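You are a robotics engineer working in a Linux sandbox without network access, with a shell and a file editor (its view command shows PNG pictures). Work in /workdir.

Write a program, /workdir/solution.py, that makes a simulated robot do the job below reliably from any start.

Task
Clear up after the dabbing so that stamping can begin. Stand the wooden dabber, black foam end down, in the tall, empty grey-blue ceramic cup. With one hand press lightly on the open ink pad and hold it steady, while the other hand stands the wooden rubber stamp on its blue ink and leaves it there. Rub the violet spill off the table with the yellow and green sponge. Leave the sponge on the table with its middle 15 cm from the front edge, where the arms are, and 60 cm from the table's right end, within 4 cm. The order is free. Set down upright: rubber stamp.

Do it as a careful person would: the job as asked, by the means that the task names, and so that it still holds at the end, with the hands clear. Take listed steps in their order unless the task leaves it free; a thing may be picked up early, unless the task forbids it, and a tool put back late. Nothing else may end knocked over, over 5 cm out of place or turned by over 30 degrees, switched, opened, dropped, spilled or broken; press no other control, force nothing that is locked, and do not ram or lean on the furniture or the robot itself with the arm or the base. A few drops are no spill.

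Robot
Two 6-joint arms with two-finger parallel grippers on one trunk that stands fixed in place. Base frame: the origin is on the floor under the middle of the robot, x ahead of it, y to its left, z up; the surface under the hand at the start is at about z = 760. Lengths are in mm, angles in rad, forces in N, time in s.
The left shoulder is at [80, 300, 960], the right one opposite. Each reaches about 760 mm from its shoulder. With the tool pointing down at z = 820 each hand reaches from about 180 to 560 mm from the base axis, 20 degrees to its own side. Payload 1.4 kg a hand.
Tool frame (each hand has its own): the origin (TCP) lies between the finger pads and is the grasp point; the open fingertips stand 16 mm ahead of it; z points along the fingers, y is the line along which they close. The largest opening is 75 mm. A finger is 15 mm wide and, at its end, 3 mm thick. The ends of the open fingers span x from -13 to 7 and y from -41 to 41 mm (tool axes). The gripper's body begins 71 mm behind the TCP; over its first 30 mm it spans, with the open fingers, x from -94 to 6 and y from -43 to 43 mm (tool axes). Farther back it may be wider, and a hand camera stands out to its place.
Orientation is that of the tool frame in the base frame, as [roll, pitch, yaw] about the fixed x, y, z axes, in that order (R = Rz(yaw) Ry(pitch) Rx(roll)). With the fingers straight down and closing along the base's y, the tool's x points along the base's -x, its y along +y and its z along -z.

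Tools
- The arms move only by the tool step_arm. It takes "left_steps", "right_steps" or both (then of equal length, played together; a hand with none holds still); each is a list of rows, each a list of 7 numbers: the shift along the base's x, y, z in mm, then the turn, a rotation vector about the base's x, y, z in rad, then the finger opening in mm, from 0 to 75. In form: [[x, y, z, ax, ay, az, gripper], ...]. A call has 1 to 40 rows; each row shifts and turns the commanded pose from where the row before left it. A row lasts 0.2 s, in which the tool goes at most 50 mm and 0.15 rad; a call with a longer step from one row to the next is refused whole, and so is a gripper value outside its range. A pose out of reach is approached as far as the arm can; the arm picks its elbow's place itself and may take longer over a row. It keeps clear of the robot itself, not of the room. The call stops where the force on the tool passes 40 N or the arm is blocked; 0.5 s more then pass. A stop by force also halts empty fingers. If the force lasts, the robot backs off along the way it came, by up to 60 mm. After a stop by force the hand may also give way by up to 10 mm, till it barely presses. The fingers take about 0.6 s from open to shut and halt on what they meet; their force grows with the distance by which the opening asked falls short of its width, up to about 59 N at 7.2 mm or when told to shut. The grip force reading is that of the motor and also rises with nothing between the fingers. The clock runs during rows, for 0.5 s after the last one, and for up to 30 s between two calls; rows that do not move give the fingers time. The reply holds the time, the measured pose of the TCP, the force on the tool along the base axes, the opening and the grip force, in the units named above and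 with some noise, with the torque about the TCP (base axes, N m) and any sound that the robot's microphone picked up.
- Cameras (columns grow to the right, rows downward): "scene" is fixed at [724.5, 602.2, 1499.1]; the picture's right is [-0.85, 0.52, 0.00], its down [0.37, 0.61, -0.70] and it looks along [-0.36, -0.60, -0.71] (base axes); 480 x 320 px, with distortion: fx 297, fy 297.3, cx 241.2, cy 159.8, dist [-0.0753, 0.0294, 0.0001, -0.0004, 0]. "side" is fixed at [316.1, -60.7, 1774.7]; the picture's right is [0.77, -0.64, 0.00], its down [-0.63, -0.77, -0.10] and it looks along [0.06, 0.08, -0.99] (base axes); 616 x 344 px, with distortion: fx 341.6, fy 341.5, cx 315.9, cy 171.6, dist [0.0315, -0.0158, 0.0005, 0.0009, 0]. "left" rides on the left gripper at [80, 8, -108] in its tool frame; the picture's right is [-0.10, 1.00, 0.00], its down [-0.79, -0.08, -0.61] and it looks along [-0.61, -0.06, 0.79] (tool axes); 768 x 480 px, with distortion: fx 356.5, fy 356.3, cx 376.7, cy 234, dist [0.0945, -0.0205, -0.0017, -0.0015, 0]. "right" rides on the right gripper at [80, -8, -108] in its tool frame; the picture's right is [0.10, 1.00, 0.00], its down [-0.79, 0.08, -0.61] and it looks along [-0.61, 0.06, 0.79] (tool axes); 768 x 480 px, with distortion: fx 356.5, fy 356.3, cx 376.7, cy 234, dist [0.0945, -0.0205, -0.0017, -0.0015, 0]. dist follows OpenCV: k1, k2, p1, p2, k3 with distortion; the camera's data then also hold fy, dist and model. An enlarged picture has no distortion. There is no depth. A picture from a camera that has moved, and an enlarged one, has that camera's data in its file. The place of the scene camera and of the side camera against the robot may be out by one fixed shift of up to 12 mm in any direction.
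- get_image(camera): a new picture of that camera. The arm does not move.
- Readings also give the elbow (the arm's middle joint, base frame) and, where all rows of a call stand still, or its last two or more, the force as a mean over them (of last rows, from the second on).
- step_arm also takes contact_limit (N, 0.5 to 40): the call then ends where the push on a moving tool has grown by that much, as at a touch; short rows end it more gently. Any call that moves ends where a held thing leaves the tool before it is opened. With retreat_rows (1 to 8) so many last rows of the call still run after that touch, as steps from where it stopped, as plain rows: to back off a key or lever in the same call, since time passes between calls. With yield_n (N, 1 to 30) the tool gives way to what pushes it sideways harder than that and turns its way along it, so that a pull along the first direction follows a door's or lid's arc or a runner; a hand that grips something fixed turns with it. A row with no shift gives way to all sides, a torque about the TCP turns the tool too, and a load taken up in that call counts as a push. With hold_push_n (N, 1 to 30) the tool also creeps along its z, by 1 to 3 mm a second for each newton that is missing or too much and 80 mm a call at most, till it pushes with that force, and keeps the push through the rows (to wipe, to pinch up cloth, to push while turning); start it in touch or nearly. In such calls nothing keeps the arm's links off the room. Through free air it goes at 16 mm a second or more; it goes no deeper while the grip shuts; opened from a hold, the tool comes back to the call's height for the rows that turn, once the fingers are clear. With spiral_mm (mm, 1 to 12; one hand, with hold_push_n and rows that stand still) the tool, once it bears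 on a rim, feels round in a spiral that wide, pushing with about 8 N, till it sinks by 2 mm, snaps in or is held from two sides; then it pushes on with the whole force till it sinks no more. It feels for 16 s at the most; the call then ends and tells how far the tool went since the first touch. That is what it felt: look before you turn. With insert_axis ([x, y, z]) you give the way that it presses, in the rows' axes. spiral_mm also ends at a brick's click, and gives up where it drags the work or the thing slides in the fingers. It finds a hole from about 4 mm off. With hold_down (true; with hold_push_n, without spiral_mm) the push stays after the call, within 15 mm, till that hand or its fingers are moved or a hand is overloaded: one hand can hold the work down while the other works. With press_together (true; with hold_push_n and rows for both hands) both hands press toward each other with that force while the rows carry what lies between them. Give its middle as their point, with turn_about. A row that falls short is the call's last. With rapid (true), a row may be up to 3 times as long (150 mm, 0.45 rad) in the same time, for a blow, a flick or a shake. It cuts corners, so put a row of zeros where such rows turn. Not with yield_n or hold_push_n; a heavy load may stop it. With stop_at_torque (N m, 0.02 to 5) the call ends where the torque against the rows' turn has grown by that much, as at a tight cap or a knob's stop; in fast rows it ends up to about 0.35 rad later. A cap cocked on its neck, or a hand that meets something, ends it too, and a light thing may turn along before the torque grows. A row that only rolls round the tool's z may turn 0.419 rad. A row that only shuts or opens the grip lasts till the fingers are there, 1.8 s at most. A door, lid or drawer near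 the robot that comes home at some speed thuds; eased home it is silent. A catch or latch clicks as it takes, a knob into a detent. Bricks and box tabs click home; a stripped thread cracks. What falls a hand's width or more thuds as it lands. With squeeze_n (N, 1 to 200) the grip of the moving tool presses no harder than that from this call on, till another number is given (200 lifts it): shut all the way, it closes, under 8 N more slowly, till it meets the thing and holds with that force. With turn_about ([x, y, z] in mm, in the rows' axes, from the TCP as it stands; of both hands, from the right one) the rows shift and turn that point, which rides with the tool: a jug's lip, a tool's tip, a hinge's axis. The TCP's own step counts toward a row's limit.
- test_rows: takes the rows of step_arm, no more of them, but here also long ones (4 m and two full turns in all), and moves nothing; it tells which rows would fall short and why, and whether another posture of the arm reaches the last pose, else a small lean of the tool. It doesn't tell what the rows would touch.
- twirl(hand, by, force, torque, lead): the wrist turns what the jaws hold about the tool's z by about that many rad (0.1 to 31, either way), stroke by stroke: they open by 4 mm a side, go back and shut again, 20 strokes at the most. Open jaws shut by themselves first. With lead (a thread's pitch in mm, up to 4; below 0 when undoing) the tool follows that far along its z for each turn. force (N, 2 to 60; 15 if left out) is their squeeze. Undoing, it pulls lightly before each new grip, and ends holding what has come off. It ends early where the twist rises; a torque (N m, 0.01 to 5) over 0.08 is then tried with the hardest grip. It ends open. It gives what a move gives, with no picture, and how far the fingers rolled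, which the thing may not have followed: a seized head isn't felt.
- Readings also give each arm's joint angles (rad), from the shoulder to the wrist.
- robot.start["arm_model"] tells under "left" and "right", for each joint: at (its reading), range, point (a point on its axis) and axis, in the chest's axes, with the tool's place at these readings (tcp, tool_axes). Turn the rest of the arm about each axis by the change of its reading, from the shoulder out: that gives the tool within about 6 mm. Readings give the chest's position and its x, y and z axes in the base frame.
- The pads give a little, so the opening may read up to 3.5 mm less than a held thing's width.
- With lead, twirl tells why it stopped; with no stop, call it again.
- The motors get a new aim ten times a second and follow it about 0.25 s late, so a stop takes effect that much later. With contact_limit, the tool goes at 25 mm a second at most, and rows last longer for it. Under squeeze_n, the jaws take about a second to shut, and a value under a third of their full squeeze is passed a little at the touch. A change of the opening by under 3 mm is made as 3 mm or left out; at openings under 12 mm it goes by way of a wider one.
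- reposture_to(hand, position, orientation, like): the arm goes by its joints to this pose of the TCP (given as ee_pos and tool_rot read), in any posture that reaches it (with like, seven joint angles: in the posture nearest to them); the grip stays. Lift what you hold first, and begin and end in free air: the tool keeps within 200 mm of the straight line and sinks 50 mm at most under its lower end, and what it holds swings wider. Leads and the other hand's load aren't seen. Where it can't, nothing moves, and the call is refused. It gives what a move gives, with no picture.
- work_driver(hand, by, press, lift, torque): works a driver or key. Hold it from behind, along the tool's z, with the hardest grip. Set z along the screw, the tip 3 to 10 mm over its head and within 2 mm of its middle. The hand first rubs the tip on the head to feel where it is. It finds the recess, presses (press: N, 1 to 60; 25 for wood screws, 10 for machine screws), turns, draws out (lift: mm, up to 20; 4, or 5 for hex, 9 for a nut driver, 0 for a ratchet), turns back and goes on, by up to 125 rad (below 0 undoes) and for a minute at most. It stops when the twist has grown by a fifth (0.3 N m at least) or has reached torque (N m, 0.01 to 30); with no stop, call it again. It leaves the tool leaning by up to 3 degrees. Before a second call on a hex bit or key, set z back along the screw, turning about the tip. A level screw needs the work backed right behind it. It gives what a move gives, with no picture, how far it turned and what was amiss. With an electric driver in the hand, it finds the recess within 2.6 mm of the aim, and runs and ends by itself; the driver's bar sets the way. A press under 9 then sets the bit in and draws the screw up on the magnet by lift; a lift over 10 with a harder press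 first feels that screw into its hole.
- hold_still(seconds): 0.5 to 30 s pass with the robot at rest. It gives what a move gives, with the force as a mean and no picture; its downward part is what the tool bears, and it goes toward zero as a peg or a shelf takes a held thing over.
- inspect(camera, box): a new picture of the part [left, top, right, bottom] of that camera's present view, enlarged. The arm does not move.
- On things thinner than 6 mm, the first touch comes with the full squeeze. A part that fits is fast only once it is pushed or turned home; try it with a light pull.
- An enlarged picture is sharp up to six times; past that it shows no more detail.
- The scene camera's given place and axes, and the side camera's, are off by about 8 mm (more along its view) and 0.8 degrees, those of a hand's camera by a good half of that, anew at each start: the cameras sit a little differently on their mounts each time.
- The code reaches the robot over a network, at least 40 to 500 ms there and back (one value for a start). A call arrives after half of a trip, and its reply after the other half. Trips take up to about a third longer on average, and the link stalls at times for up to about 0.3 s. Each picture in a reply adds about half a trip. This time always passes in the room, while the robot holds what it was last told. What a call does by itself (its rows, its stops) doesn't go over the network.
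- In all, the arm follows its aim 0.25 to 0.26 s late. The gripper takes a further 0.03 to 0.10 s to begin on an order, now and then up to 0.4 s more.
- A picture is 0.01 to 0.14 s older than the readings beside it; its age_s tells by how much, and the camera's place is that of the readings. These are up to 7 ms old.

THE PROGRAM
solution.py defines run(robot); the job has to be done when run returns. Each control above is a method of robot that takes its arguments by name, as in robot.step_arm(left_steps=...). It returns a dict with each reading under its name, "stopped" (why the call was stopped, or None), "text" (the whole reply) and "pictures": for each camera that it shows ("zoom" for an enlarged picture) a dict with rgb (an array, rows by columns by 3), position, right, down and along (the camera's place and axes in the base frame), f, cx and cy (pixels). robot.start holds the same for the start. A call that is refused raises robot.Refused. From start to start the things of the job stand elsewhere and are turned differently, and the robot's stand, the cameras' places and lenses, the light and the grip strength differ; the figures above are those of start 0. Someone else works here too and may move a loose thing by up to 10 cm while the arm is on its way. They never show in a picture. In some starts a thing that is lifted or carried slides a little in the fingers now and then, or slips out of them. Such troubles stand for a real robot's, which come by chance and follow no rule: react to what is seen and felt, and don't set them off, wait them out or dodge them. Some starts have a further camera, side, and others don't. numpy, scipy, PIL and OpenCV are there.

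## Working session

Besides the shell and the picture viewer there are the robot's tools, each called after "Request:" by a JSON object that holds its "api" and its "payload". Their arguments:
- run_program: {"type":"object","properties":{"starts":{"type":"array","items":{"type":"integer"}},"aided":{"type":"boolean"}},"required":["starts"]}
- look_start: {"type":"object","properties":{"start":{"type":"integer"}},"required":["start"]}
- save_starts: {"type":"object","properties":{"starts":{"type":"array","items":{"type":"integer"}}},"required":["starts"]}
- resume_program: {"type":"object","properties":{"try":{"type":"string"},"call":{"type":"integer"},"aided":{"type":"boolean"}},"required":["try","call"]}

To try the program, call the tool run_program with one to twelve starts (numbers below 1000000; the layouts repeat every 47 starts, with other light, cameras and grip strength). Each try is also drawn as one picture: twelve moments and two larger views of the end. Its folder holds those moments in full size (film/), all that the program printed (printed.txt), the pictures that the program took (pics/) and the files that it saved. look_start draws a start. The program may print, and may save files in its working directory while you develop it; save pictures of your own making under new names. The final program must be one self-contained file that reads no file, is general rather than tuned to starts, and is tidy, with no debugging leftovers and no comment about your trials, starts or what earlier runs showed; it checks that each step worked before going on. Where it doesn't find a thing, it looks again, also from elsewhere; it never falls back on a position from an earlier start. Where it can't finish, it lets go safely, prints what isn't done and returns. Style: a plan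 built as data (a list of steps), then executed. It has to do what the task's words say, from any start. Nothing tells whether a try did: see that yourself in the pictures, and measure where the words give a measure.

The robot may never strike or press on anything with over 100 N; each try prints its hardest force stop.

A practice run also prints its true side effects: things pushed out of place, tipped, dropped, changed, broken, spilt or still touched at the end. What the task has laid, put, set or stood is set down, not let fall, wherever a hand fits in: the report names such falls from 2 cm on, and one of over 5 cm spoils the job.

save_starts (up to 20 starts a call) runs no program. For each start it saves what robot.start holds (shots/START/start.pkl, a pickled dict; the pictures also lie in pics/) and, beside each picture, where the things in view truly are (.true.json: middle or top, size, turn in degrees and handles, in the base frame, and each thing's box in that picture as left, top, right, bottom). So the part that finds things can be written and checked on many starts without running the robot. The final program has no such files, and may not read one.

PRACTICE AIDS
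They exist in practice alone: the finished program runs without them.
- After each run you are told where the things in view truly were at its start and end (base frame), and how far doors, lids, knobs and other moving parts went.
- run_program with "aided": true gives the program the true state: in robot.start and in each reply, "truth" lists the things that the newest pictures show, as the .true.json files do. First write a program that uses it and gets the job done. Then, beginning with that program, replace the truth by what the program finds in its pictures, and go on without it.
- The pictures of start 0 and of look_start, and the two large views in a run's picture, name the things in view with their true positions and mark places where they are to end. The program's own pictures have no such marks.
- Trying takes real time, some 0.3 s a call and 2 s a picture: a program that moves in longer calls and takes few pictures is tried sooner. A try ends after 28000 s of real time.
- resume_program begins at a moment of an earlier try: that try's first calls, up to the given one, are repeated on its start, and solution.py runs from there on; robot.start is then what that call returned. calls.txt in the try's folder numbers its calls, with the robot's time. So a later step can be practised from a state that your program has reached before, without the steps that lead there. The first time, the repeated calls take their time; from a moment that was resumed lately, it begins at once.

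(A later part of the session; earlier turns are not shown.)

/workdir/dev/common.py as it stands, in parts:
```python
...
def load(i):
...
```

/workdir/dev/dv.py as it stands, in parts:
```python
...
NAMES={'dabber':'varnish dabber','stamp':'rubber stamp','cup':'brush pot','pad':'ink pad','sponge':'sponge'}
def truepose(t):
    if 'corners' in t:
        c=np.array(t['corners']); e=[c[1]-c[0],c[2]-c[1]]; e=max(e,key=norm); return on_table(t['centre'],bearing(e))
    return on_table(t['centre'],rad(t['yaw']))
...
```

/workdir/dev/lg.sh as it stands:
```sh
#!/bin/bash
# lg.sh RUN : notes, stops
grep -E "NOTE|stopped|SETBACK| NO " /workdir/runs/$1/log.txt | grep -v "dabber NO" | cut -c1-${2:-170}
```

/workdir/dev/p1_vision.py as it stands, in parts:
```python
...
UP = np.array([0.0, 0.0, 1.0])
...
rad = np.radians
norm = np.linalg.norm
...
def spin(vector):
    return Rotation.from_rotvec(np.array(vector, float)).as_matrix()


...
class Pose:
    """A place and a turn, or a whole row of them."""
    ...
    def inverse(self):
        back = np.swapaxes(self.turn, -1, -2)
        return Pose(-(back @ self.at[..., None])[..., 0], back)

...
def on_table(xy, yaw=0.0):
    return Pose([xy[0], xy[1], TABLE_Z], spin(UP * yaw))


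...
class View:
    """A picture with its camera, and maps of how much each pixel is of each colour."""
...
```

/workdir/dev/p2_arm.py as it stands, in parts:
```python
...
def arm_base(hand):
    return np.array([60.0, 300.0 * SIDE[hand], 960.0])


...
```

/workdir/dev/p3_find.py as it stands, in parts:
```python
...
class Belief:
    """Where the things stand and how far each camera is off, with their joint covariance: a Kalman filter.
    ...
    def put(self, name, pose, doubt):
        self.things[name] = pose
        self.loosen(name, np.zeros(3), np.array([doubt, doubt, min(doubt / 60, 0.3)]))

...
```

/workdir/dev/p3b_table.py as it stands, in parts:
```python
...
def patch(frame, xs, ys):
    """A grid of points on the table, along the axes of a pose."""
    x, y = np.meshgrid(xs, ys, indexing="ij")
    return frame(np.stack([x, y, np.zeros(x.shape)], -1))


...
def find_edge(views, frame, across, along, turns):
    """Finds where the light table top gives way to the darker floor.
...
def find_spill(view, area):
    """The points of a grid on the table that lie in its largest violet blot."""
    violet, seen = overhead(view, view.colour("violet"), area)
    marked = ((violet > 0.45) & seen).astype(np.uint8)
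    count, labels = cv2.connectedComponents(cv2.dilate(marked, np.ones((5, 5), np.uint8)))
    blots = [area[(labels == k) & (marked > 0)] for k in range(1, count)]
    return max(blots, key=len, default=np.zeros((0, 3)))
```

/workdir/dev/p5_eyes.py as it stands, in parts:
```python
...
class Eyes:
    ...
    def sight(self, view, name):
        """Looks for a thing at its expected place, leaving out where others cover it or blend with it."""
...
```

Request:
{"api": "run_program", "payload": {"starts": [35,12,14,18], "aided": true}}

```text
start 35: the program ran to its end; ended at 303 s after 190 calls; force stops 0; side effects: none; picture: runs/017_start35/film.png
truly, at the start (base frame, mm): varnish dabber middle [542.0, 240.0, 810.0], turned 114.0 degrees; brush pot middle [438.0, -58.0, 807.0], turned -137.0 degrees; rubber stamp middle [677.0, 195.0, 799.0], turned -95.0 degrees; ink pad middle [560.0, 30.0, 768.0], turned 152.0 degrees; ink pad top [577.0, 62.0, 774.0], turned 152.0 degrees; sponge middle [303.0, -161.0, 776.0]; craft table top [557.0, -204.0, 760.0], turned -135.0 degrees; paint palette middle [422.0, -347.0, 765.0], turned -134.0 degrees; half-painted disc middle [585.0, -258.0, 761.0], turned -33.0 degrees; brown flat brush middle [600.0, -305.0, 765.0], turned 76.0 degrees; rinse jar middle [357.0, -520.0, 805.0], turned -135.0 degrees; paint rag middle [227.0, -461.0, 761.0], its own corners [[217.0, -357.0, 761.0], [127.0, -475.0, 763.0], [237.0, -565.0, 767.0], [331.0, -453.0, 762.0]], 100% lying open; brown flat brush bristles middle [621.0, -222.0, 766.0], turned to 0.2 degrees (shut 0.0, open 65.0); blue round brush bristles middle [569.0, -504.0, 764.0], turned to 0.3 degrees (shut 0.0, open 65.0); blue round brush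 middle [627.0, -441.0, 764.0], turned -132.0 degrees; blue paint pot lid middle [672.0, -517.0, 827.0], turned -145.0 degrees
truly, at the end (base frame, mm): varnish dabber middle [444.0, -58.0, 816.0], turned 89.0 degrees; brush pot middle [444.0, -57.0, 807.0], turned -143.0 degrees; rubber stamp middle [571.0, 58.0, 813.0], turned -27.0 degrees; ink pad middle [560.0, 32.0, 768.0], turned 151.0 degrees; ink pad top [578.0, 63.0, 774.0], turned 151.0 degrees; sponge middle [242.0, -166.0, 776.0]; craft table top [557.0, -204.0, 760.0], turned -135.0 degrees; paint rag middle [227.0, -461.0, 761.0], its own corners [[217.0, -357.0, 761.0], [127.0, -475.0, 763.0], [237.0, -565.0, 767.0], [331.0, -453.0, 762.0]], 100% lying open; paint palette middle [422.0, -347.0, 765.0], turned -134.0 degrees; rinse jar middle [357.0, -520.0, 805.0], turned -135.0 degrees; half-painted disc middle [585.0, -258.0, 761.0], turned -33.0 degrees; brown flat brush middle [600.0, -305.0, 765.0], turned 76.0 degrees; water jug middle [42.0, -651.0, 832.0], turned -75.0 degrees; brown flat brush bristles middle [621.0, -222.0, 766.0], turned to 0.2 degrees (shut 0.0, open 65.0); blue round brush middle [627.0, -441.0, 764.0], turned -132.0 degrees
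truly, parts that move: brown flat brush bristles turns from 0 (shut) to 65 (open) degrees: 0.2 at the start, 0.2 to 0.2 on the way, 0.2 at the end; blue round brush bristles turns from 0 (shut) to 65 (open) degrees: 0.3 at the start, 0.3 to 0.3 on the way, 0.3 at the end; turntable plate turns from 0 (shut) to 360 (open) degrees: -0 at the start, -0 to -0 on the way, -0 at the end; yellow wide brush bristles turns from 0 (shut) to 65 (open) degrees: 0.3 at the start, 0.3 to 0.3 on the way, 0.3 at the end; top chest drawer slides from 0 (shut) to 375 (open) mm: 0 at the start, 0 to 0 on the way, 0 at the end
measure the table's right front corner: the table's right end is not seen
measure the table's right front corner: no clear way for the right arm

start 12: the program ran to its end; ended at 295 s after 196 calls; force stops 0; side effects: none; picture: runs/017_start12/film.png
truly, at the start (base frame, mm): varnish dabber middle [487.0, 25.0, 810.0], turned 165.0 degrees; brush pot middle [610.0, -8.0, 807.0], turned 140.0 degrees; rubber stamp middle [462.0, 368.0, 799.0], turned -63.0 degrees; ink pad middle [703.0, 116.0, 768.0], turned -93.0 degrees; ink pad top [667.0, 118.0, 774.0], turned -93.0 degrees; sponge middle [465.0, -198.0, 776.0]; craft table top [738.0, -50.0, 760.0], turned -90.0 degrees; paint rag middle [687.0, -466.0, 761.0], its own corners [[606.0, -399.0, 761.0], [625.0, -546.0, 763.0], [767.0, -531.0, 767.0], [754.0, -386.0, 762.0]], 100% lying open; yellow wide brush middle [710.0, 409.0, 765.0], turned 3.0 degrees; turntable plate middle [750.0, 280.0, 801.0], turned to -0.0 degrees (shut 0.0, open 360.0); painting turntable middle [750.0, 280.0, 776.0], turned -90.0 degrees; paint palette middle [744.0, -247.0, 765.0], turned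 -89.0 degrees; old silver disc middle [690.0, 530.0, 761.0], turned -78.0 degrees; yellow wide brush bristles middle [803.0, 414.0, 766.0], turned to 0.3 degrees (shut 0.0, open 65.0); rinse jar middle [820.0, -415.0, 805.0], turned -90.0 degrees
truly, at the end (base frame, mm): varnish dabber middle [615.0, -11.0, 816.0], turned 151.0 degrees; brush pot middle [610.0, -8.0, 807.0], turned 140.0 degrees; rubber stamp middle [660.0, 119.0, 813.0], turned -94.0 degrees; ink pad middle [706.0, 115.0, 768.0], turned -93.0 degrees; ink pad top [670.0, 117.0, 774.0], turned -93.0 degrees; sponge middle [492.0, -249.0, 776.0]; craft table top [738.0, -50.0, 760.0], turned -90.0 degrees
truly, parts that move: turntable plate turns from 0 (shut) to 360 (open) degrees: -0 at the start, -0 to -0 on the way, -0 at the end; yellow wide brush bristles turns from 0 (shut) to 65 (open) degrees: 0.3 at the start, 0.3 to 0.3 on the way, 0.3 at the end; brown flat brush bristles turns from 0 (shut) to 65 (open) degrees: 0.2 at the start, 0.2 to 0.2 on the way, 0.2 at the end; red liner brush bristles turns from 0 (shut) to 65 (open) degrees: 0.8 at the start, 0.8 to 0.8 on the way, 0.8 at the end
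stand the stamp on the held pad: no clear way for the right arm
stand the stamp on the held pad: the pad cannot be held while the stamp is stood on it
stand the stamp on the held pad: the pad cannot be held while the stamp is stood on it
not done: stand the stamp on the held pad

start 14: the program ran to its end; ended at 333 s after 177 calls; force stops 0; side effects: none; picture: runs/017_start14/film.png
truly, at the start (base frame, mm): varnish dabber middle [332.0, 147.0, 810.0], turned -88.0 degrees; brush pot middle [512.0, 25.0, 807.0], turned -44.0 degrees; rubber stamp middle [535.0, 397.0, 799.0], turned 112.0 degrees; ink pad middle [541.0, 222.0, 768.0], turned 98.0 degrees; ink pad top [577.0, 227.0, 774.0], turned 98.0 degrees; sponge middle [351.0, -249.0, 776.0]; craft table top [688.0, 0.0, 760.0], turned -90.0 degrees; paint rag middle [637.0, -416.0, 761.0], its own corners [[556.0, -349.0, 761.0], [575.0, -496.0, 763.0], [717.0, -481.0, 767.0], [704.0, -336.0, 762.0]], 100% lying open; turntable plate middle [700.0, 330.0, 801.0], turned to -0.0 degrees (shut 0.0, open 360.0); painting turntable middle [700.0, 330.0, 776.0], turned -90.0 degrees; yellow wide brush middle [660.0, 459.0, 765.0], turned 3.0 degrees; paint palette middle [694.0, -197.0, 765.0], turned -89.0 degrees; old silver disc middle [640.0, 580.0, 761.0], turned -78.0 degrees; rinse jar middle [770.0, -365.0, 805.0], turned -90.0 degrees; yellow wide brush bristles middle [753.0, 464.0, 766.0], turned to 0.3 degrees (shut 0.0, open 65.0); bouquet disc middle [790.0, 135.0, 761.0], turned -90.0 degrees
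truly, at the end (base frame, mm): varnish dabber middle [518.0, 24.0, 816.0], turned -95.0 degrees; brush pot middle [512.0, 25.0, 807.0], turned -44.0 degrees; rubber stamp middle [582.0, 236.0, 813.0], turned 99.0 degrees; ink pad middle [545.0, 227.0, 768.0], turned 99.0 degrees; ink pad top [581.0, 232.0, 774.0], turned 99.0 degrees; sponge middle [435.0, -199.0, 776.0]; craft table top [688.0, 0.0, 760.0], turned -90.0 degrees; paint rag middle [637.0, -416.0, 761.0], its own corners [[556.0, -349.0, 761.0], [575.0, -496.0, 763.0], [717.0, -481.0, 767.0], [704.0, -336.0, 762.0]], 100% lying open
truly, parts that move: turntable plate turns from 0 (shut) to 360 (open) degrees: -0 at the start, -0 to -0 on the way, -0 at the end; yellow wide brush bristles turns from 0 (shut) to 65 (open) degrees: 0.3 at the start, 0.3 to 0.3 on the way, 0.3 at the end; brown flat brush bristles turns from 0 (shut) to 65 (open) degrees: 0.2 at the start, 0.2 to 0.2 on the way, 0.2 at the end; red liner brush bristles turns from 0 (shut) to 65 (open) degrees: 0.8 at the start, 0.8 to 0.8 on the way, 0.8 at the end

start 18: the program ran to its end; ended at 168 s after 133 calls; force stops 0; side effects: none; picture: runs/017_start18/film.png
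truly, at the start (base frame, mm): varnish dabber middle [455.0, 115.0, 810.0], turned 61.0 degrees; brush pot middle [666.0, -85.0, 807.0], turned 39.0 degrees; rubber stamp middle [634.0, 291.0, 799.0], turned 77.0 degrees; ink pad middle [689.0, 78.0, 768.0], turned 104.0 degrees; ink pad top [724.0, 87.0, 774.0], turned 104.0 degrees; sponge middle [579.0, -205.0, 776.0]; craft table top [788.0, -100.0, 760.0], turned -90.0 degrees; yellow wide brush middle [760.0, 359.0, 765.0], turned 3.0 degrees; old silver disc middle [740.0, 480.0, 761.0], turned -78.0 degrees; paint palette middle [794.0, -297.0, 765.0], turned -89.0 degrees; turntable plate middle [800.0, 230.0, 801.0], turned to -0.0 degrees (shut 0.0, open 360.0); paint rag middle [737.0, -516.0, 761.0], its own corners [[656.0, -449.0, 761.0], [675.0, -596.0, 763.0], [817.0, -581.0, 767.0], [804.0, -436.0, 762.0]], 100% lying open; painting turntable middle [800.0, 230.0, 776.0], turned -90.0 degrees
truly, at the end (base frame, mm): varnish dabber middle [672.0, -81.0, 816.0], turned 68.0 degrees; brush pot middle [665.0, -85.0, 807.0], turned 40.0 degrees; rubber stamp middle [716.0, 86.0, 813.0], turned 103.0 degrees; ink pad middle [689.0, 79.0, 768.0], turned 104.0 degrees; ink pad top [724.0, 88.0, 774.0], turned 104.0 degrees; sponge middle [579.0, -205.0, 776.0]; craft table top [788.0, -100.0, 760.0], turned -90.0 degrees
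truly, parts that move: turntable plate turns from 0 (shut) to 360 (open) degrees: -0 at the start, -0 to -0 on the way, -0 at the end; brown flat brush bristles turns from 0 (shut) to 65 (open) degrees: 0.2 at the start, 0.2 to 0.2 on the way, 0.2 at the end; yellow wide brush bristles turns from 0 (shut) to 65 (open) degrees: 0.3 at the start, 0.3 to 0.3 on the way, 0.3 at the end; red liner brush bristles turns from 0 (shut) to 65 (open) degrees: 0.8 at the start, 0.8 to 0.8 on the way, 0.8 at the end
rub the spill off: the sponge is out of reach
rub the spill off: the sponge is out of reach
rub the spill off: the sponge is out of reach
not done: rub the spill off
leave the sponge at its place: the sponge is out of reach
leave the sponge at its place: the sponge is out of reach
leave the sponge at its place: the sponge is out of reach
not done: leave the sponge at its place
```

```bash
cd /workdir/dev; ./lg.sh 017_start35 | head -60; echo; ./lg.sh 017_start12 | head -60
```

```text
   0.0 #0 NOTE STEP find the things
   7.2 #15 NOTE STEP stand the dabber in the cup
  54.2 #43 NOTE wood in cup 108.05881029195646
  54.2 #43 NOTE STEP stand the stamp on the held pad
  58.2 #44 NOTE press right 1.5236928457267642 True [-10.8  55.8  13.8]
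  76.1 #55 NOTE pressed [-0.7  0.8  2.4]
  80.2 #56 NOTE moved ink pad [1. 2. 0.]
 108.3 #76     sight left pad NO [0.0, 0.0, 4.75] [ 5.3  3.4 -0.4] err [-5.9 -0.3  0. ] tilt 0
 108.3 #76     sight left pad NO [0.76, 0.27, 4.18] [-19.6  -4.7  -5.8] err [23.1 32.9  0. ] tilt 0
 108.3 #76     sight left pad NO [0.09, 0.51, 42.88] [34.1 -8.9 21.8] err [58.6  7.2  0. ] tilt 0
 108.3 #76     sight left pad NO [0.07, 0.7, 67.15] [ 20.2 -10.2  32. ] err [58.2 44.1  0. ] tilt 0
 112.7 #80 NOTE hold 0.9121595590892753 44.29210509168584 3.4845611661339717 [-2.1, -0.6, 6.3]
 121.2 #85 NOTE moved ink pad [-3. -3.  0.]
 129.3 #90 NOTE stamp [ 2.5  4.9 -0. ] 4.083102632940211
 129.3 #90 NOTE STEP measure the table's right front corner
 133.2 #93 NOTE front 872.1853637695312 [343.9 150.8 760. ] -44.79999999999999
 141.5 #96 NOTE end right 71.46225757598877 -134.7760138742866 [-399.1 -710.5  760. ]
 144.7 #98 NOTE end right 72.61664199829102 -14.546679290149427 [-415.8 -714.4  760. ]
 148.1 #100 NOTE end right 31.917119197547436 144.35646220588671 [-307.8 -597.7  760. ]
 151.0 #102 NOTE end right 6.9244896411895756 131.20186882094072 [-420.8 -715.4  760. ]
 151.0 #102 NOTE end scene 11.986369729042053 439.93401691393456 [-339.9 -572.1  760. ]
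 151.0 #102 NOTE end side 0.0 0.0 [-617.3 -916.6  760. ]
 151.0 #102 NOTE SETBACK the table's right end is not seen
 152.8 #103 NOTE SETBACK no clear way for the right arm
 162.7 #109 NOTE front 866.1933403015137 [343.9 150.8 760. ] -44.79999999999999
 162.7 #109 NOTE end scene 161.1276798248291 100.20659027109264 [-241.6 -535.7  760. ]
 162.7 #109 NOTE end side 45.724770927429205 106.20567644203095 [-237.4 -531.4  760. ]
 162.7 #109 NOTE corner [-290.  -487.6  760. ] goal [ 239.2 -167.6  760. ]
 162.7 #109 NOTE STEP rub the spill off
 162.7 #111 NOTE stains scene [5312, 1920, 43508]
 162.7 #113 NOTE stains side [5372, 2180, 38704]
 169.1 #115 NOTE stains left [5368, 2720, 35144]
 187.3 #124 NOTE rub [0.  0.  0.  0.  0.  0.  0.4 1.  1.  1.  1.  0.  0.  0.  0.  0.  0.  0.  0.  0.  0.  0.  0.  0. ]
 235.2 #151 NOTE moved brush pot [2. 0. 0.]
 251.6 #159 NOTE moved brush pot [4. 0. 0.]
 280.9 #179 NOTE stains scene [0, 296, 46192]
 280.9 #181 NOTE stains side [0, 860, 40540]
 286.2 #183 NOTE stains left [0, 292, 37072]
 293.7 #186 NOTE stains right [0, 20, 38628]
 297.2 #187 NOTE left 0 1
 297.2 #187 NOTE STEP leave the sponge at its place
 299.9 #189 NOTE sponge [-0.9  2.3 16. ] [ 239.2 -167.6  760. ]

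   0.0 #0 NOTE STEP find the things
   7.2 #11     sight side cup NO [0.41, 1.0, 1.01] [ 1.2 -1.7 14.9] err [4.9 2.2 0.5] tilt 0
   7.2 #15 NOTE STEP stand the dabber in the cup
  37.0 #30     sight left cup NO [0.0, 0.0, 0.61] [ 1.9 -1.3  0.5] err [-2.2  0.8  0.5] tilt 0
  37.0 #31     sight scene cup NO [0.43, 1.0, 3.13] [-0.8 -3.6 -2.1] err [-2.2  0.8  0.5] tilt 0
  54.0 #44 NOTE wood in cup 97.3574297055473
  54.0 #44 NOTE STEP stand the stamp on the held pad
  58.2 #45 NOTE press right 0.3824336782475919 True [ 46.2 -79.6  25.8]
  65.8 #49     sight right pad NO [0.99, 0.29, 0.79] [ 1.3 -1.6  0.9] err [-1.6  1.7  0. ] tilt 0
  65.8 #49     sight right pad NO [0.99, 0.29, 0.79] [ 1.3 -1.6  0.9] err [-1.6  1.7  0. ] tilt 0
  65.8 #49     sight right pad NO [0.98, 0.29, 0.88] [ 10.8 -13.    1.7] err [-12.7  10.4   0. ] tilt 0
  65.8 #49     sight right pad NO [0.33, 0.38, 5.39] [-22.4 -20.2   1.4] err [-49.9  24.8   0. ] tilt 0
  65.8 #49     sight right pad NO [0.11, 0.45, 0.68] [-2.1 -3.8  2.3] err [-21.8  41.1   0. ] tilt 0
  73.4 #53 NOTE pressed [  2.1   1.4 -13.5]
 106.8 #77 NOTE hold 34.02556240048773 -70.08803811970904 1.7585652468577564 [-5.4, -4.0, 6.1]
 109.1 #78 NOTE moved ink pad [ 3. -1.  0.]
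 115.8 #82 NOTE SETBACK no clear way for the right arm
 129.1 #88     sight scene cup NO [0.45, 1.0, 3.11] [ 1.6 -4.1 -0.3] err [-3.7  2.1  0.5] tilt 0
 129.1 #90     sight side cup NO [0.41, 1.0, 1.14] [ 1.1 -2.1 14. ] err [-4.5  3.7  0.5] tilt 0
 129.1 #90 NOTE press left -9.0 True False
 129.1 #90 NOTE SETBACK the pad cannot be held while the stamp is stood on it
 129.1 #91     sight scene cup NO [0.38, 1.0, 3.65] [ 1.2 -0.2  3.5] err [-4.5  3.6  0.5] tilt 0
 129.1 #93     sight side cup NO [0.41, 1.0, 1.4] [ 1.1 -2.3 14.3] err [-4.5  3.7  0.5] tilt 0
 129.1 #93 NOTE press left -9.0 True False
 129.1 #93 NOTE SETBACK the pad cannot be held while the stamp is stood on it
 129.1 #94     sight scene cup NO [0.39, 1.0, 3.27] [ 0.3 -1.   2.3] err [-4.4  3.7  0.5] tilt 0
 129.1 #96 NOTE STEP measure the table's right front corner
 129.1 #98 NOTE front 1657.6559829711914 [335.  -0. 760.] 3.552713678800501e-15
 137.1 #100 NOTE end right 118.18290481567382 -72.76706099096316 [ 406.3 -852.8  760. ]
 138.9 #102 NOTE end right 122.22347831726074 1.0 [ 405.  -851.8  760. ]
 144.1 #105 NOTE end right 148.42985000610352 -11.0 [ 405.  -863.8  760. ]
 144.1 #105 NOTE end scene 316.3954032897949 10.0 [ 405.  -842.8  760. ]
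 144.1 #105 NOTE end side 0.0 0.0 [ 405.  -852.8  760. ]
 144.1 #105 NOTE corner [ 335.  -847.1  760. ] goal [ 485.  -247.1  760. ]
 144.1 #105 NOTE STEP rub the spill off
 149.5 #108 NOTE stains scene [1628, 1796, 47580]
 149.5 #110 NOTE stains side [1748, 1672, 46988]
 153.5 #112 NOTE stains right [1436, 2516, 44640]
 171.2 #124   r 5 [0. 0. 0.] -> [ 462.2 -200.9  778.8] F [-1.  -0.3  2.2] w 39.4 8.7 {'squeeze_n': 35} stopped in row 5 (right hand): the held thing left the tool; the co
 172.9 #126 NOTE rub [1.  1.  0.9 0.3 0.  0.6 1.  1.  1.  0.8 0.  0.  0.  0.  0.  0.  0.  0.  0.  0.1 1.  0.6 0.1 0.3]
 271.2 #185 NOTE stains scene [0, 0, 50116]
 271.2 #187 NOTE stains side [0, 520, 49304]
 276.4 #189 NOTE stains left [0, 0, 45584]
 283.3 #192 NOTE stains right [0, 0, 48244]
 286.3 #193 NOTE left 0 0
 286.3 #193 NOTE STEP leave the sponge at its place
 290.8 #195 NOTE sponge [ 4.3  0.2 16. ] [ 485.  -247.1  760. ]
```

View /workdir/runs/017_start18/film.png

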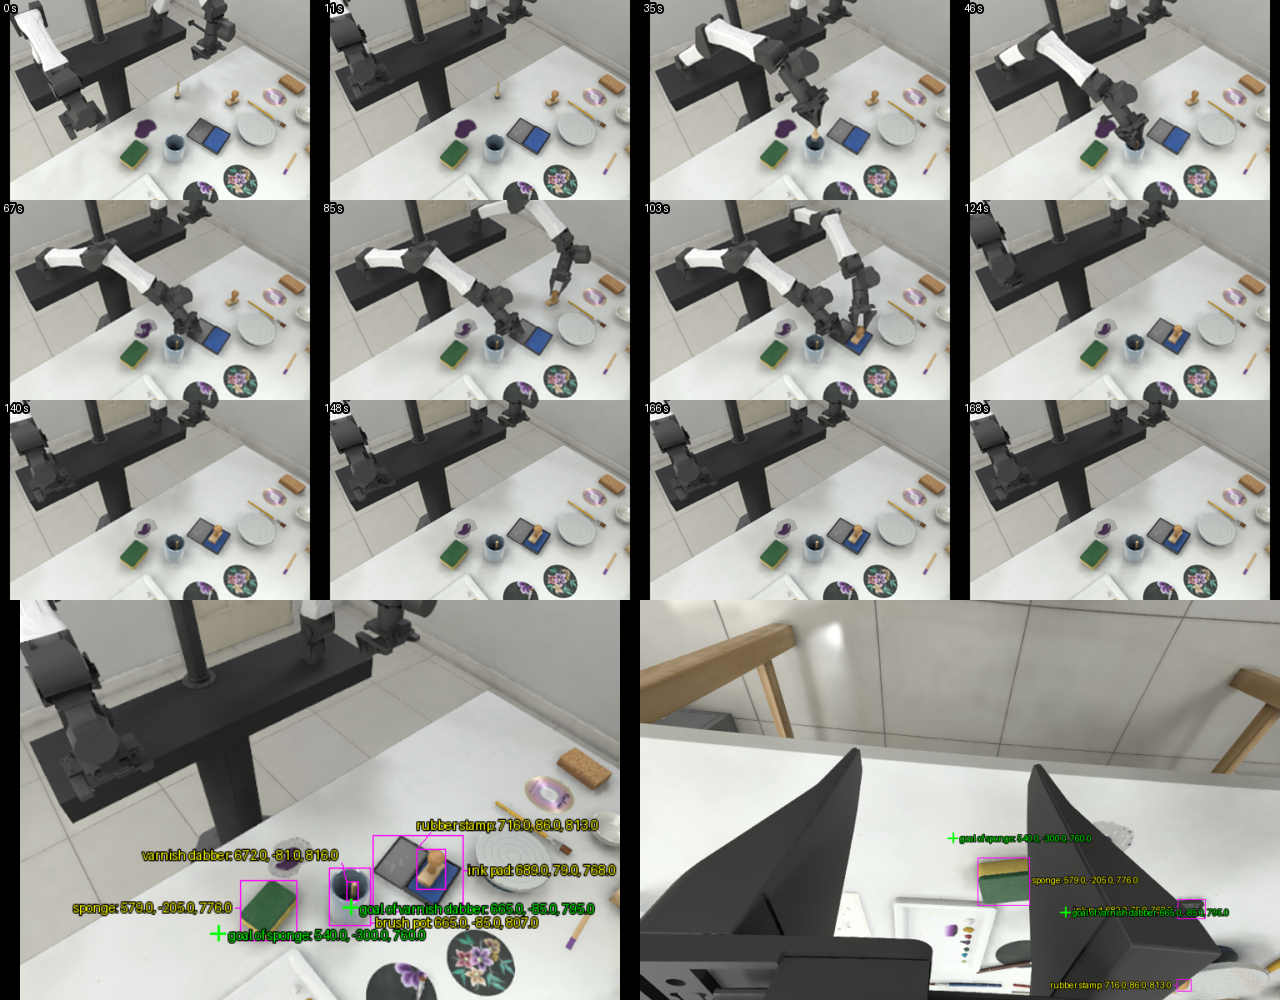

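```bash
cd /workdir/dev; cat common.py dv.py t17.py
```

```text
import pickle, json, glob, os, numpy as np, cv2
def load(i):
    s=pickle.load(open(f'/workdir/shots/{i}/start.pkl','rb'))
    t=json.load(open(f'/workdir/shots/{i}/pics/000_scene.true.json'))['things']
    T={}
    for x in t:
        n=x['name']
        if n in T: n+='2'
        T[n]=x
    return s,T
def sheet(ims,cols,path='/workdir/dev/v.png',size=None):
    ims=[i if size is None else cv2.resize(i,size,interpolation=cv2.INTER_AREA) for i in ims]
    h=max(i.shape[0] for i in ims); w=max(i.shape[1] for i in ims)
    rows=(len(ims)+cols-1)//cols
    out=np.zeros((rows*h,cols*w,3),np.uint8)
    for k,i in enumerate(ims):
        if i.ndim==2: i=np.dstack([i]*3)
        out[(k//cols)*h:(k//cols)*h+i.shape[0],(k%cols)*w:(k%cols)*w+i.shape[1]]=i
    cv2.imwrite(path,out[:,:,::-1])
def lab(im,t):
    im=np.ascontiguousarray(im).copy(); cv2.putText(im,str(t),(5,18),0,0.6,(255,0,0),2); return im
from common import *
from p1_vision import *
NAMES={'dabber':'varnish dabber','stamp':'rubber stamp','cup':'brush pot','pad':'ink pad','sponge':'sponge'}
def truepose(t):
    if 'corners' in t:
        c=np.array(t['corners']); e=[c[1]-c[0],c[2]-c[1]]; e=max(e,key=norm); return on_table(t['centre'],bearing(e))
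    return on_table(t['centre'],rad(t['yaw']))
def draw(view,parts,pose,im,col=(255,0,0),k=1):
    for c,own,n in outline(view,parts,pose,3./k):
        for p in view.project(pose(own)):
            cv2.circle(im,tuple(np.round((p+.5)*k-.5).astype(int).tolist()),0 if k==1 else 1,col,-1)
def cropfit(view,parts,pose,size=300):
    p=view.project(pose(np.vstack([x for _,x in parts]))); c=(p.min(0)+p.max(0))/2; r=np.ptp(p,axis=0).max()*.6
    k=size/(2*r); M=np.array([[k,0,size/2-k*c[0]],[0,k,size/2-k*c[1]]])
    im=cv2.warpAffine(view.rgb,M,(size,size),flags=cv2.INTER_CUBIC)
    for _,own,n in outline(view,parts,pose,6./k):
        for q in view.project(pose(own)): cv2.circle(im,tuple(np.round(M@[*q,1]).astype(int).tolist()),1,(255,0,0),-1)
    return im
def tcp(r,h): return Pose(r[h+'_ee_pos'],Rotation.from_euler('xyz',r[h+'_tool_rot']).as_matrix())
def fingermask(view):
    d=(view.colour('dark')>.4).astype('u1'); d=cv2.morphologyEx(d,cv2.MORPH_OPEN,np.ones((3,3),'u1'))
    n,l=cv2.connectedComponents(d); m=(l==l[470,380]).astype('u1'); m[:175]=0
    view.open=1-cv2.dilate(m,np.ones((5,5),'u1')).astype('f4')
def handfit(view,parts,guess,T,yaws=(0,)):
    best=None
    for y in yaws:
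        for s in (.85,1,1.15):
            g=Pose(view.eye.at+(guess.at-view.eye.at)*s,spin(UP*y)@guess.turn)
            c=slide_shape(view,parts,g,70)
            if best is None or c[0]>best[0]: best=c
    def prior(p):
        n=p.turn[:,2]
        return np.array([n[0]/.08,n[1]/.08,((T.at-p.at)@n-(T.at[2]-760))/10])
    p=fit_outline(view,parts,best[1],prior,(14,10,6,4,3,3))
    return p,best[0]
def handview(P,r,h,mount):
    v=View(P); H=tcp(r,h); v.eye=H*mount
    hide(v,finger_parts(r[h+'_grip_width']),H); v.open[335:]=0
    return v,H
def worldfit(v,H,poses):
    """true pose of the tool from all things in view"""
    items=[n for n in poses if agreement(v,SHAPES[n],poses[n])[1]>.45 and (poses[n].at-v.eye.at)@v.eye.turn[:,2]>40]
    if len(items)<2: return None
    items.sort(key=lambda n:-norm(poses[n].at-v.eye.at))
    parts=[(c,poses[n](p)) for n in items for c,p in SHAPES[n]]
    def prior(p): return np.append(spin_between(np.eye(3),p.turn)/.08,(p(H.at)-H.at)/15)
    best=None
    for w in [np.zeros(3)]+[s*.05*e for e in np.eye(3) for s in(1,-1)]:
        g=Pose(H.at-spin(w)@H.at,spin(w))
        p=fit_outline(v,parts,g,prior,(30,20,14,8,5,3,3))
        a=np.mean([agreement(v,SHAPES[n],p*poses[n])[0] for n in items])
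        if best is None or a>best[0]: best=(a,p)
        if a>.85: break
    return best[0],best[1].inverse()*H,items
from dv import *
from p3b_table import *
import pickle,json
np.set_printoptions(linewidth=200,suppress=True,precision=1)
rng=np.random.default_rng(0); E={'scene':[],'side':[]}
for s in range(47):
    st,T=load(s); o=''
    for cam in('scene','side'):
        if cam not in st['pictures']: continue
        tb=T['craft table']
        corner=on_table(tb['top'] if 'top' in tb and isinstance(tb['top'],list) else tb['centre'],rad(tb['yaw']+90))*Pose([-400,-800,0])
        v=View(cam,st['pictures'][cam]); B=Belief()
        for n,N in NAMES.items():
            if N in T:
                t=T[N]; p=truepose(t)
                if n=='pad': p=on_table(t['centre'],rad(t['yaw']))
                B.put(n,p.shifted(np.append(rng.normal(0,2.5,2),0)),3); B.covariance[B.slot[n][2],B.slot[n][2]]=.1**2; B.sight(v,n)
        l,end=find_edge([v],corner*Pose([0,0,0],spin(UP*np.pi/2)),np.arange(-150,150,4.),np.arange(-500,-10,10.),rad(np.arange(-3,3.1,1.)))
        e=corner.inverse()(end([0,-150,0]))[1]; vis=overhead(v,v.light,patch(corner,np.arange(0,500,10),[-30]))[1].sum()*10
        o+=' %s n%d vis %3d len %3d err %4d |'%(cam,5-len(B.lost),vis,l,e)
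        if vis>100: E[cam].append((l,e))
    if s<12: print(s,o)
for c in E: a=np.array(E[c]); print(c,len(a),a.T.round())
```

```bash
cd /workdir/dev; cat > mklay.py <<'EOF'
from dv import *
from p3b_table import *
import pickle
np.set_printoptions(linewidth=200,suppress=True,precision=1)
L={}
for s in range(47):
    st,T=load(s); tb=T['craft table']
    mid=on_table(tb['top'] if 'top' in tb and isinstance(tb['top'],list) else tb['centre'],rad(tb['yaw']+90))
    corner=mid*Pose([-400,-800,0]); front=mid*Pose([-400,0,0])
    B=Belief(); views=[View(c,st['pictures'][c]) for c in('scene','side') if c in st['pictures']]
    P={}
    for n,N in NAMES.items():
        t=T[N]; P[n]=truepose(t) if 'yaw' in t or 'corners' in t else None
        if n=='pad': P[n]=on_table(t['centre'],rad(t['yaw']))
        B.put(n,P[n],2); B.covariance[B.slot[n][2],B.slot[n][2]]=.1**2
        for v in views: B.sight(v,n)
    blot=max((find_spill(v,patch(front,np.arange(0,300,3.),np.arange(-450,450,3.))) for v in views),key=len)
    o=''
    for v in views:
        g=front*Pose([0,front.inverse()(arm_base('right'))[1]-480,0])
        l,end=find_edge([v],g*Pose([0,0,0],spin(UP*np.pi/2)),np.arange(-450,450,3.),np.arange(-450,-10,6.),rad(np.arange(-6,7,1.)))
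        o+=' %s %d/%d'%(v.camera,l,corner.inverse()(end([0,-70,0]))[1])
    L[s]=dict(things={n:(p.at.copy(),p.turn.copy()) for n,p in P.items()},blot=blot,front=(front.at.copy(),front.turn.copy()),corner=(corner.at.copy(),corner.turn.copy()))
    f=front.inverse()
    print(s,'F%d'%norm(front.at[:2]@front.turn[:2,0]),' '.join('%s(%d,%d%s)'%(n[:2],*p.at[:2],'' if n in('cup','dabber') else ',%d'%np.degrees(p.yaw)) for n,p in P.items() if n in('pad','sponge')),'bl(%d,%d)%d'%(*blot.mean(0)[:2],len(blot)),o)
pickle.dump(L,open('lay.pkl','wb'))
EOF
python3 mklay.py
```

```text
0 F338 pa(640,63,167) sp(442,-217,149) bl(451,-50)571  scene 224/3 side 141/474
1 F288 pa(547,18,-146) sp(436,-254,-131) bl(399,-100)587  scene 174/7 side 232/3
2 F338 pa(624,77,-144) sp(468,-255,161) bl(450,-48)563  scene 254/-6 side 329/2
3 F388 pa(652,199,-83) sp(439,-337,-139) bl(500,-100)613  scene 41/510 side 65/456
4 F338 pa(577,186,92) sp(512,-209,177) bl(449,-100)588  scene 43/545 side 66/487
5 F338 pa(630,130,-31) sp(513,-170,134) bl(449,0)605  scene 19/433 side 0/20
6 F338 pa(607,79,127) sp(436,-279,89) bl(450,-49)583  scene 326/4 side 116/394
7 F388 pa(652,41,87) sp(502,-310,174) bl(500,-49)593  scene 246/0 side 70/506
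8 F338 pa(631,30,86) sp(518,-324,-168) bl(449,-101)611  scene 233/-2 side 250/1
9 F338 pa(572,180,-79) sp(494,-268,-145) bl(451,-50)587  scene 128/507 side 129/412
10 F388 pa(686,74,148) sp(474,-241,-118) bl(500,-50)596  scene 0/490 side 94/508
11 F388 pa(649,104,1) sp(468,-266,153) bl(499,-49)613  scene 50/509 side 78/387
12 F338 pa(703,116,-92) sp(465,-198,-139) bl(449,-49)594  scene 320/5 side 48/506
13 F338 pa(594,148,-4) sp(397,-197,132) bl(448,-48)575  scene 329/8 side 100/444
14 F288 pa(541,222,98) sp(351,-249,-140) bl(398,0)601  scene 1/361 side 356/3
15 F338 pa(570,58,-51) sp(403,-298,-151) bl(450,-99)576  scene 0/528 side 401/1
16 F338 pa(650,169,-139) sp(422,-226,-141) bl(450,0)595  scene 27/407 side 113/394
17 F338 pa(689,37,-61) sp(394,-267,150) bl(457,-28)579  scene 342/3 side 120/100
18 F388 pa(689,78,104) sp(579,-205,106) bl(499,-101)611  scene 5/562 side 108/532
19 F388 pa(625,91,-29) sp(431,-243,132) bl(502,-49)599  scene 55/506 side 404/0
20 F288 pa(531,134,-154) sp(458,-302,-146) bl(396,-46)569  scene 351/0 side 113/467
21 F338 pa(675,119,95) sp(511,-234,178) bl(450,-50)589  scene 302/5 side 106/479
22 F288 pa(591,44,-39) sp(327,-246,-93) bl(402,-100)580  scene 256/-4 side 115/503
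23 F288 pa(634,105,31) sp(488,-270,106) bl(400,-48)564  scene 120/505 side 385/0
24 F338 pa(677,98,138) sp(459,-186,108) bl(449,-48)588  scene 0/489 side 85/506
25 F388 pa(610,225,-99) sp(556,-210,-137) bl(499,-50)603  scene 300/0 side 0/495
26 F338 pa(560,182,173) sp(460,-257,171) bl(449,-50)603  scene 1/431 side 98/402
27 F288 pa(498,101,72) sp(440,-193,-107) bl(399,-51)594  scene 0/399 side 84/488
28 F338 pa(642,187,80) sp(519,-115,88) bl(450,0)589  scene 0/20 side 405/3
29 F338 pa(602,140,-167) sp(520,-267,180) bl(448,-99)590  scene 1/401 side 339/-1
30 F288 pa(433,131,64) sp(467,-218,135) bl(398,-99)614  scene 17/517 side 117/533
31 F338 pa(509,104,119) sp(486,-176,-129) bl(449,-49)586  scene 14/502 side 250/4
32 F388 pa(717,121,-19) sp(431,-225,-150) bl(499,-49)602  scene 306/1 side 66/506
33 F338 pa(607,12,-59) sp(541,-314,-99) bl(450,-100)578  scene 83/525 side 53/519
34 F338 pa(585,98,13) sp(382,-232,153) bl(449,-49)612  scene 0/345 side 105/415
35 F138 pa(560,30,152) sp(303,-161,94) bl(354,1)551  scene 158/-2 side 179/7
36 F338 pa(586,197,-176) sp(413,-229,97) bl(450,-49)602  scene 58/506 side 116/414
37 F338 pa(483,116,-117) sp(422,-188,-108) bl(449,-49)591  scene 319/11 side 334/7
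38 F388 pa(584,139,84) sp(524,-328,138) bl(499,-101)622  scene 319/4 side 72/466
39 F338 pa(508,123,1) sp(401,-297,-170) bl(448,-100)602  scene 44/529 side 192/-4
40 F288 pa(629,84,0) sp(390,-275,-112) bl(398,-47)582  scene 278/2 side 188/4
41 F288 pa(532,116,-46) sp(380,-230,-98) bl(399,-49)579  scene 353/-2 side 337/-3
42 F338 pa(680,125,179) sp(550,-194,-104) bl(450,-49)574  scene 124/507 side 114/506
43 F338 pa(615,114,-15) sp(558,-230,-99) bl(449,-51)579  scene 12/491 side 198/-2
44 F388 pa(684,139,104) sp(507,-287,-138) bl(498,-49)603  scene 14/505 side 387/0
45 F338 pa(624,148,158) sp(422,-149,-143) bl(449,0)585  scene 7/424 side 365/0
46 F338 pa(605,29,59) sp(542,-290,-110) bl(450,-99)583  scene 5/520 side 219/0
```

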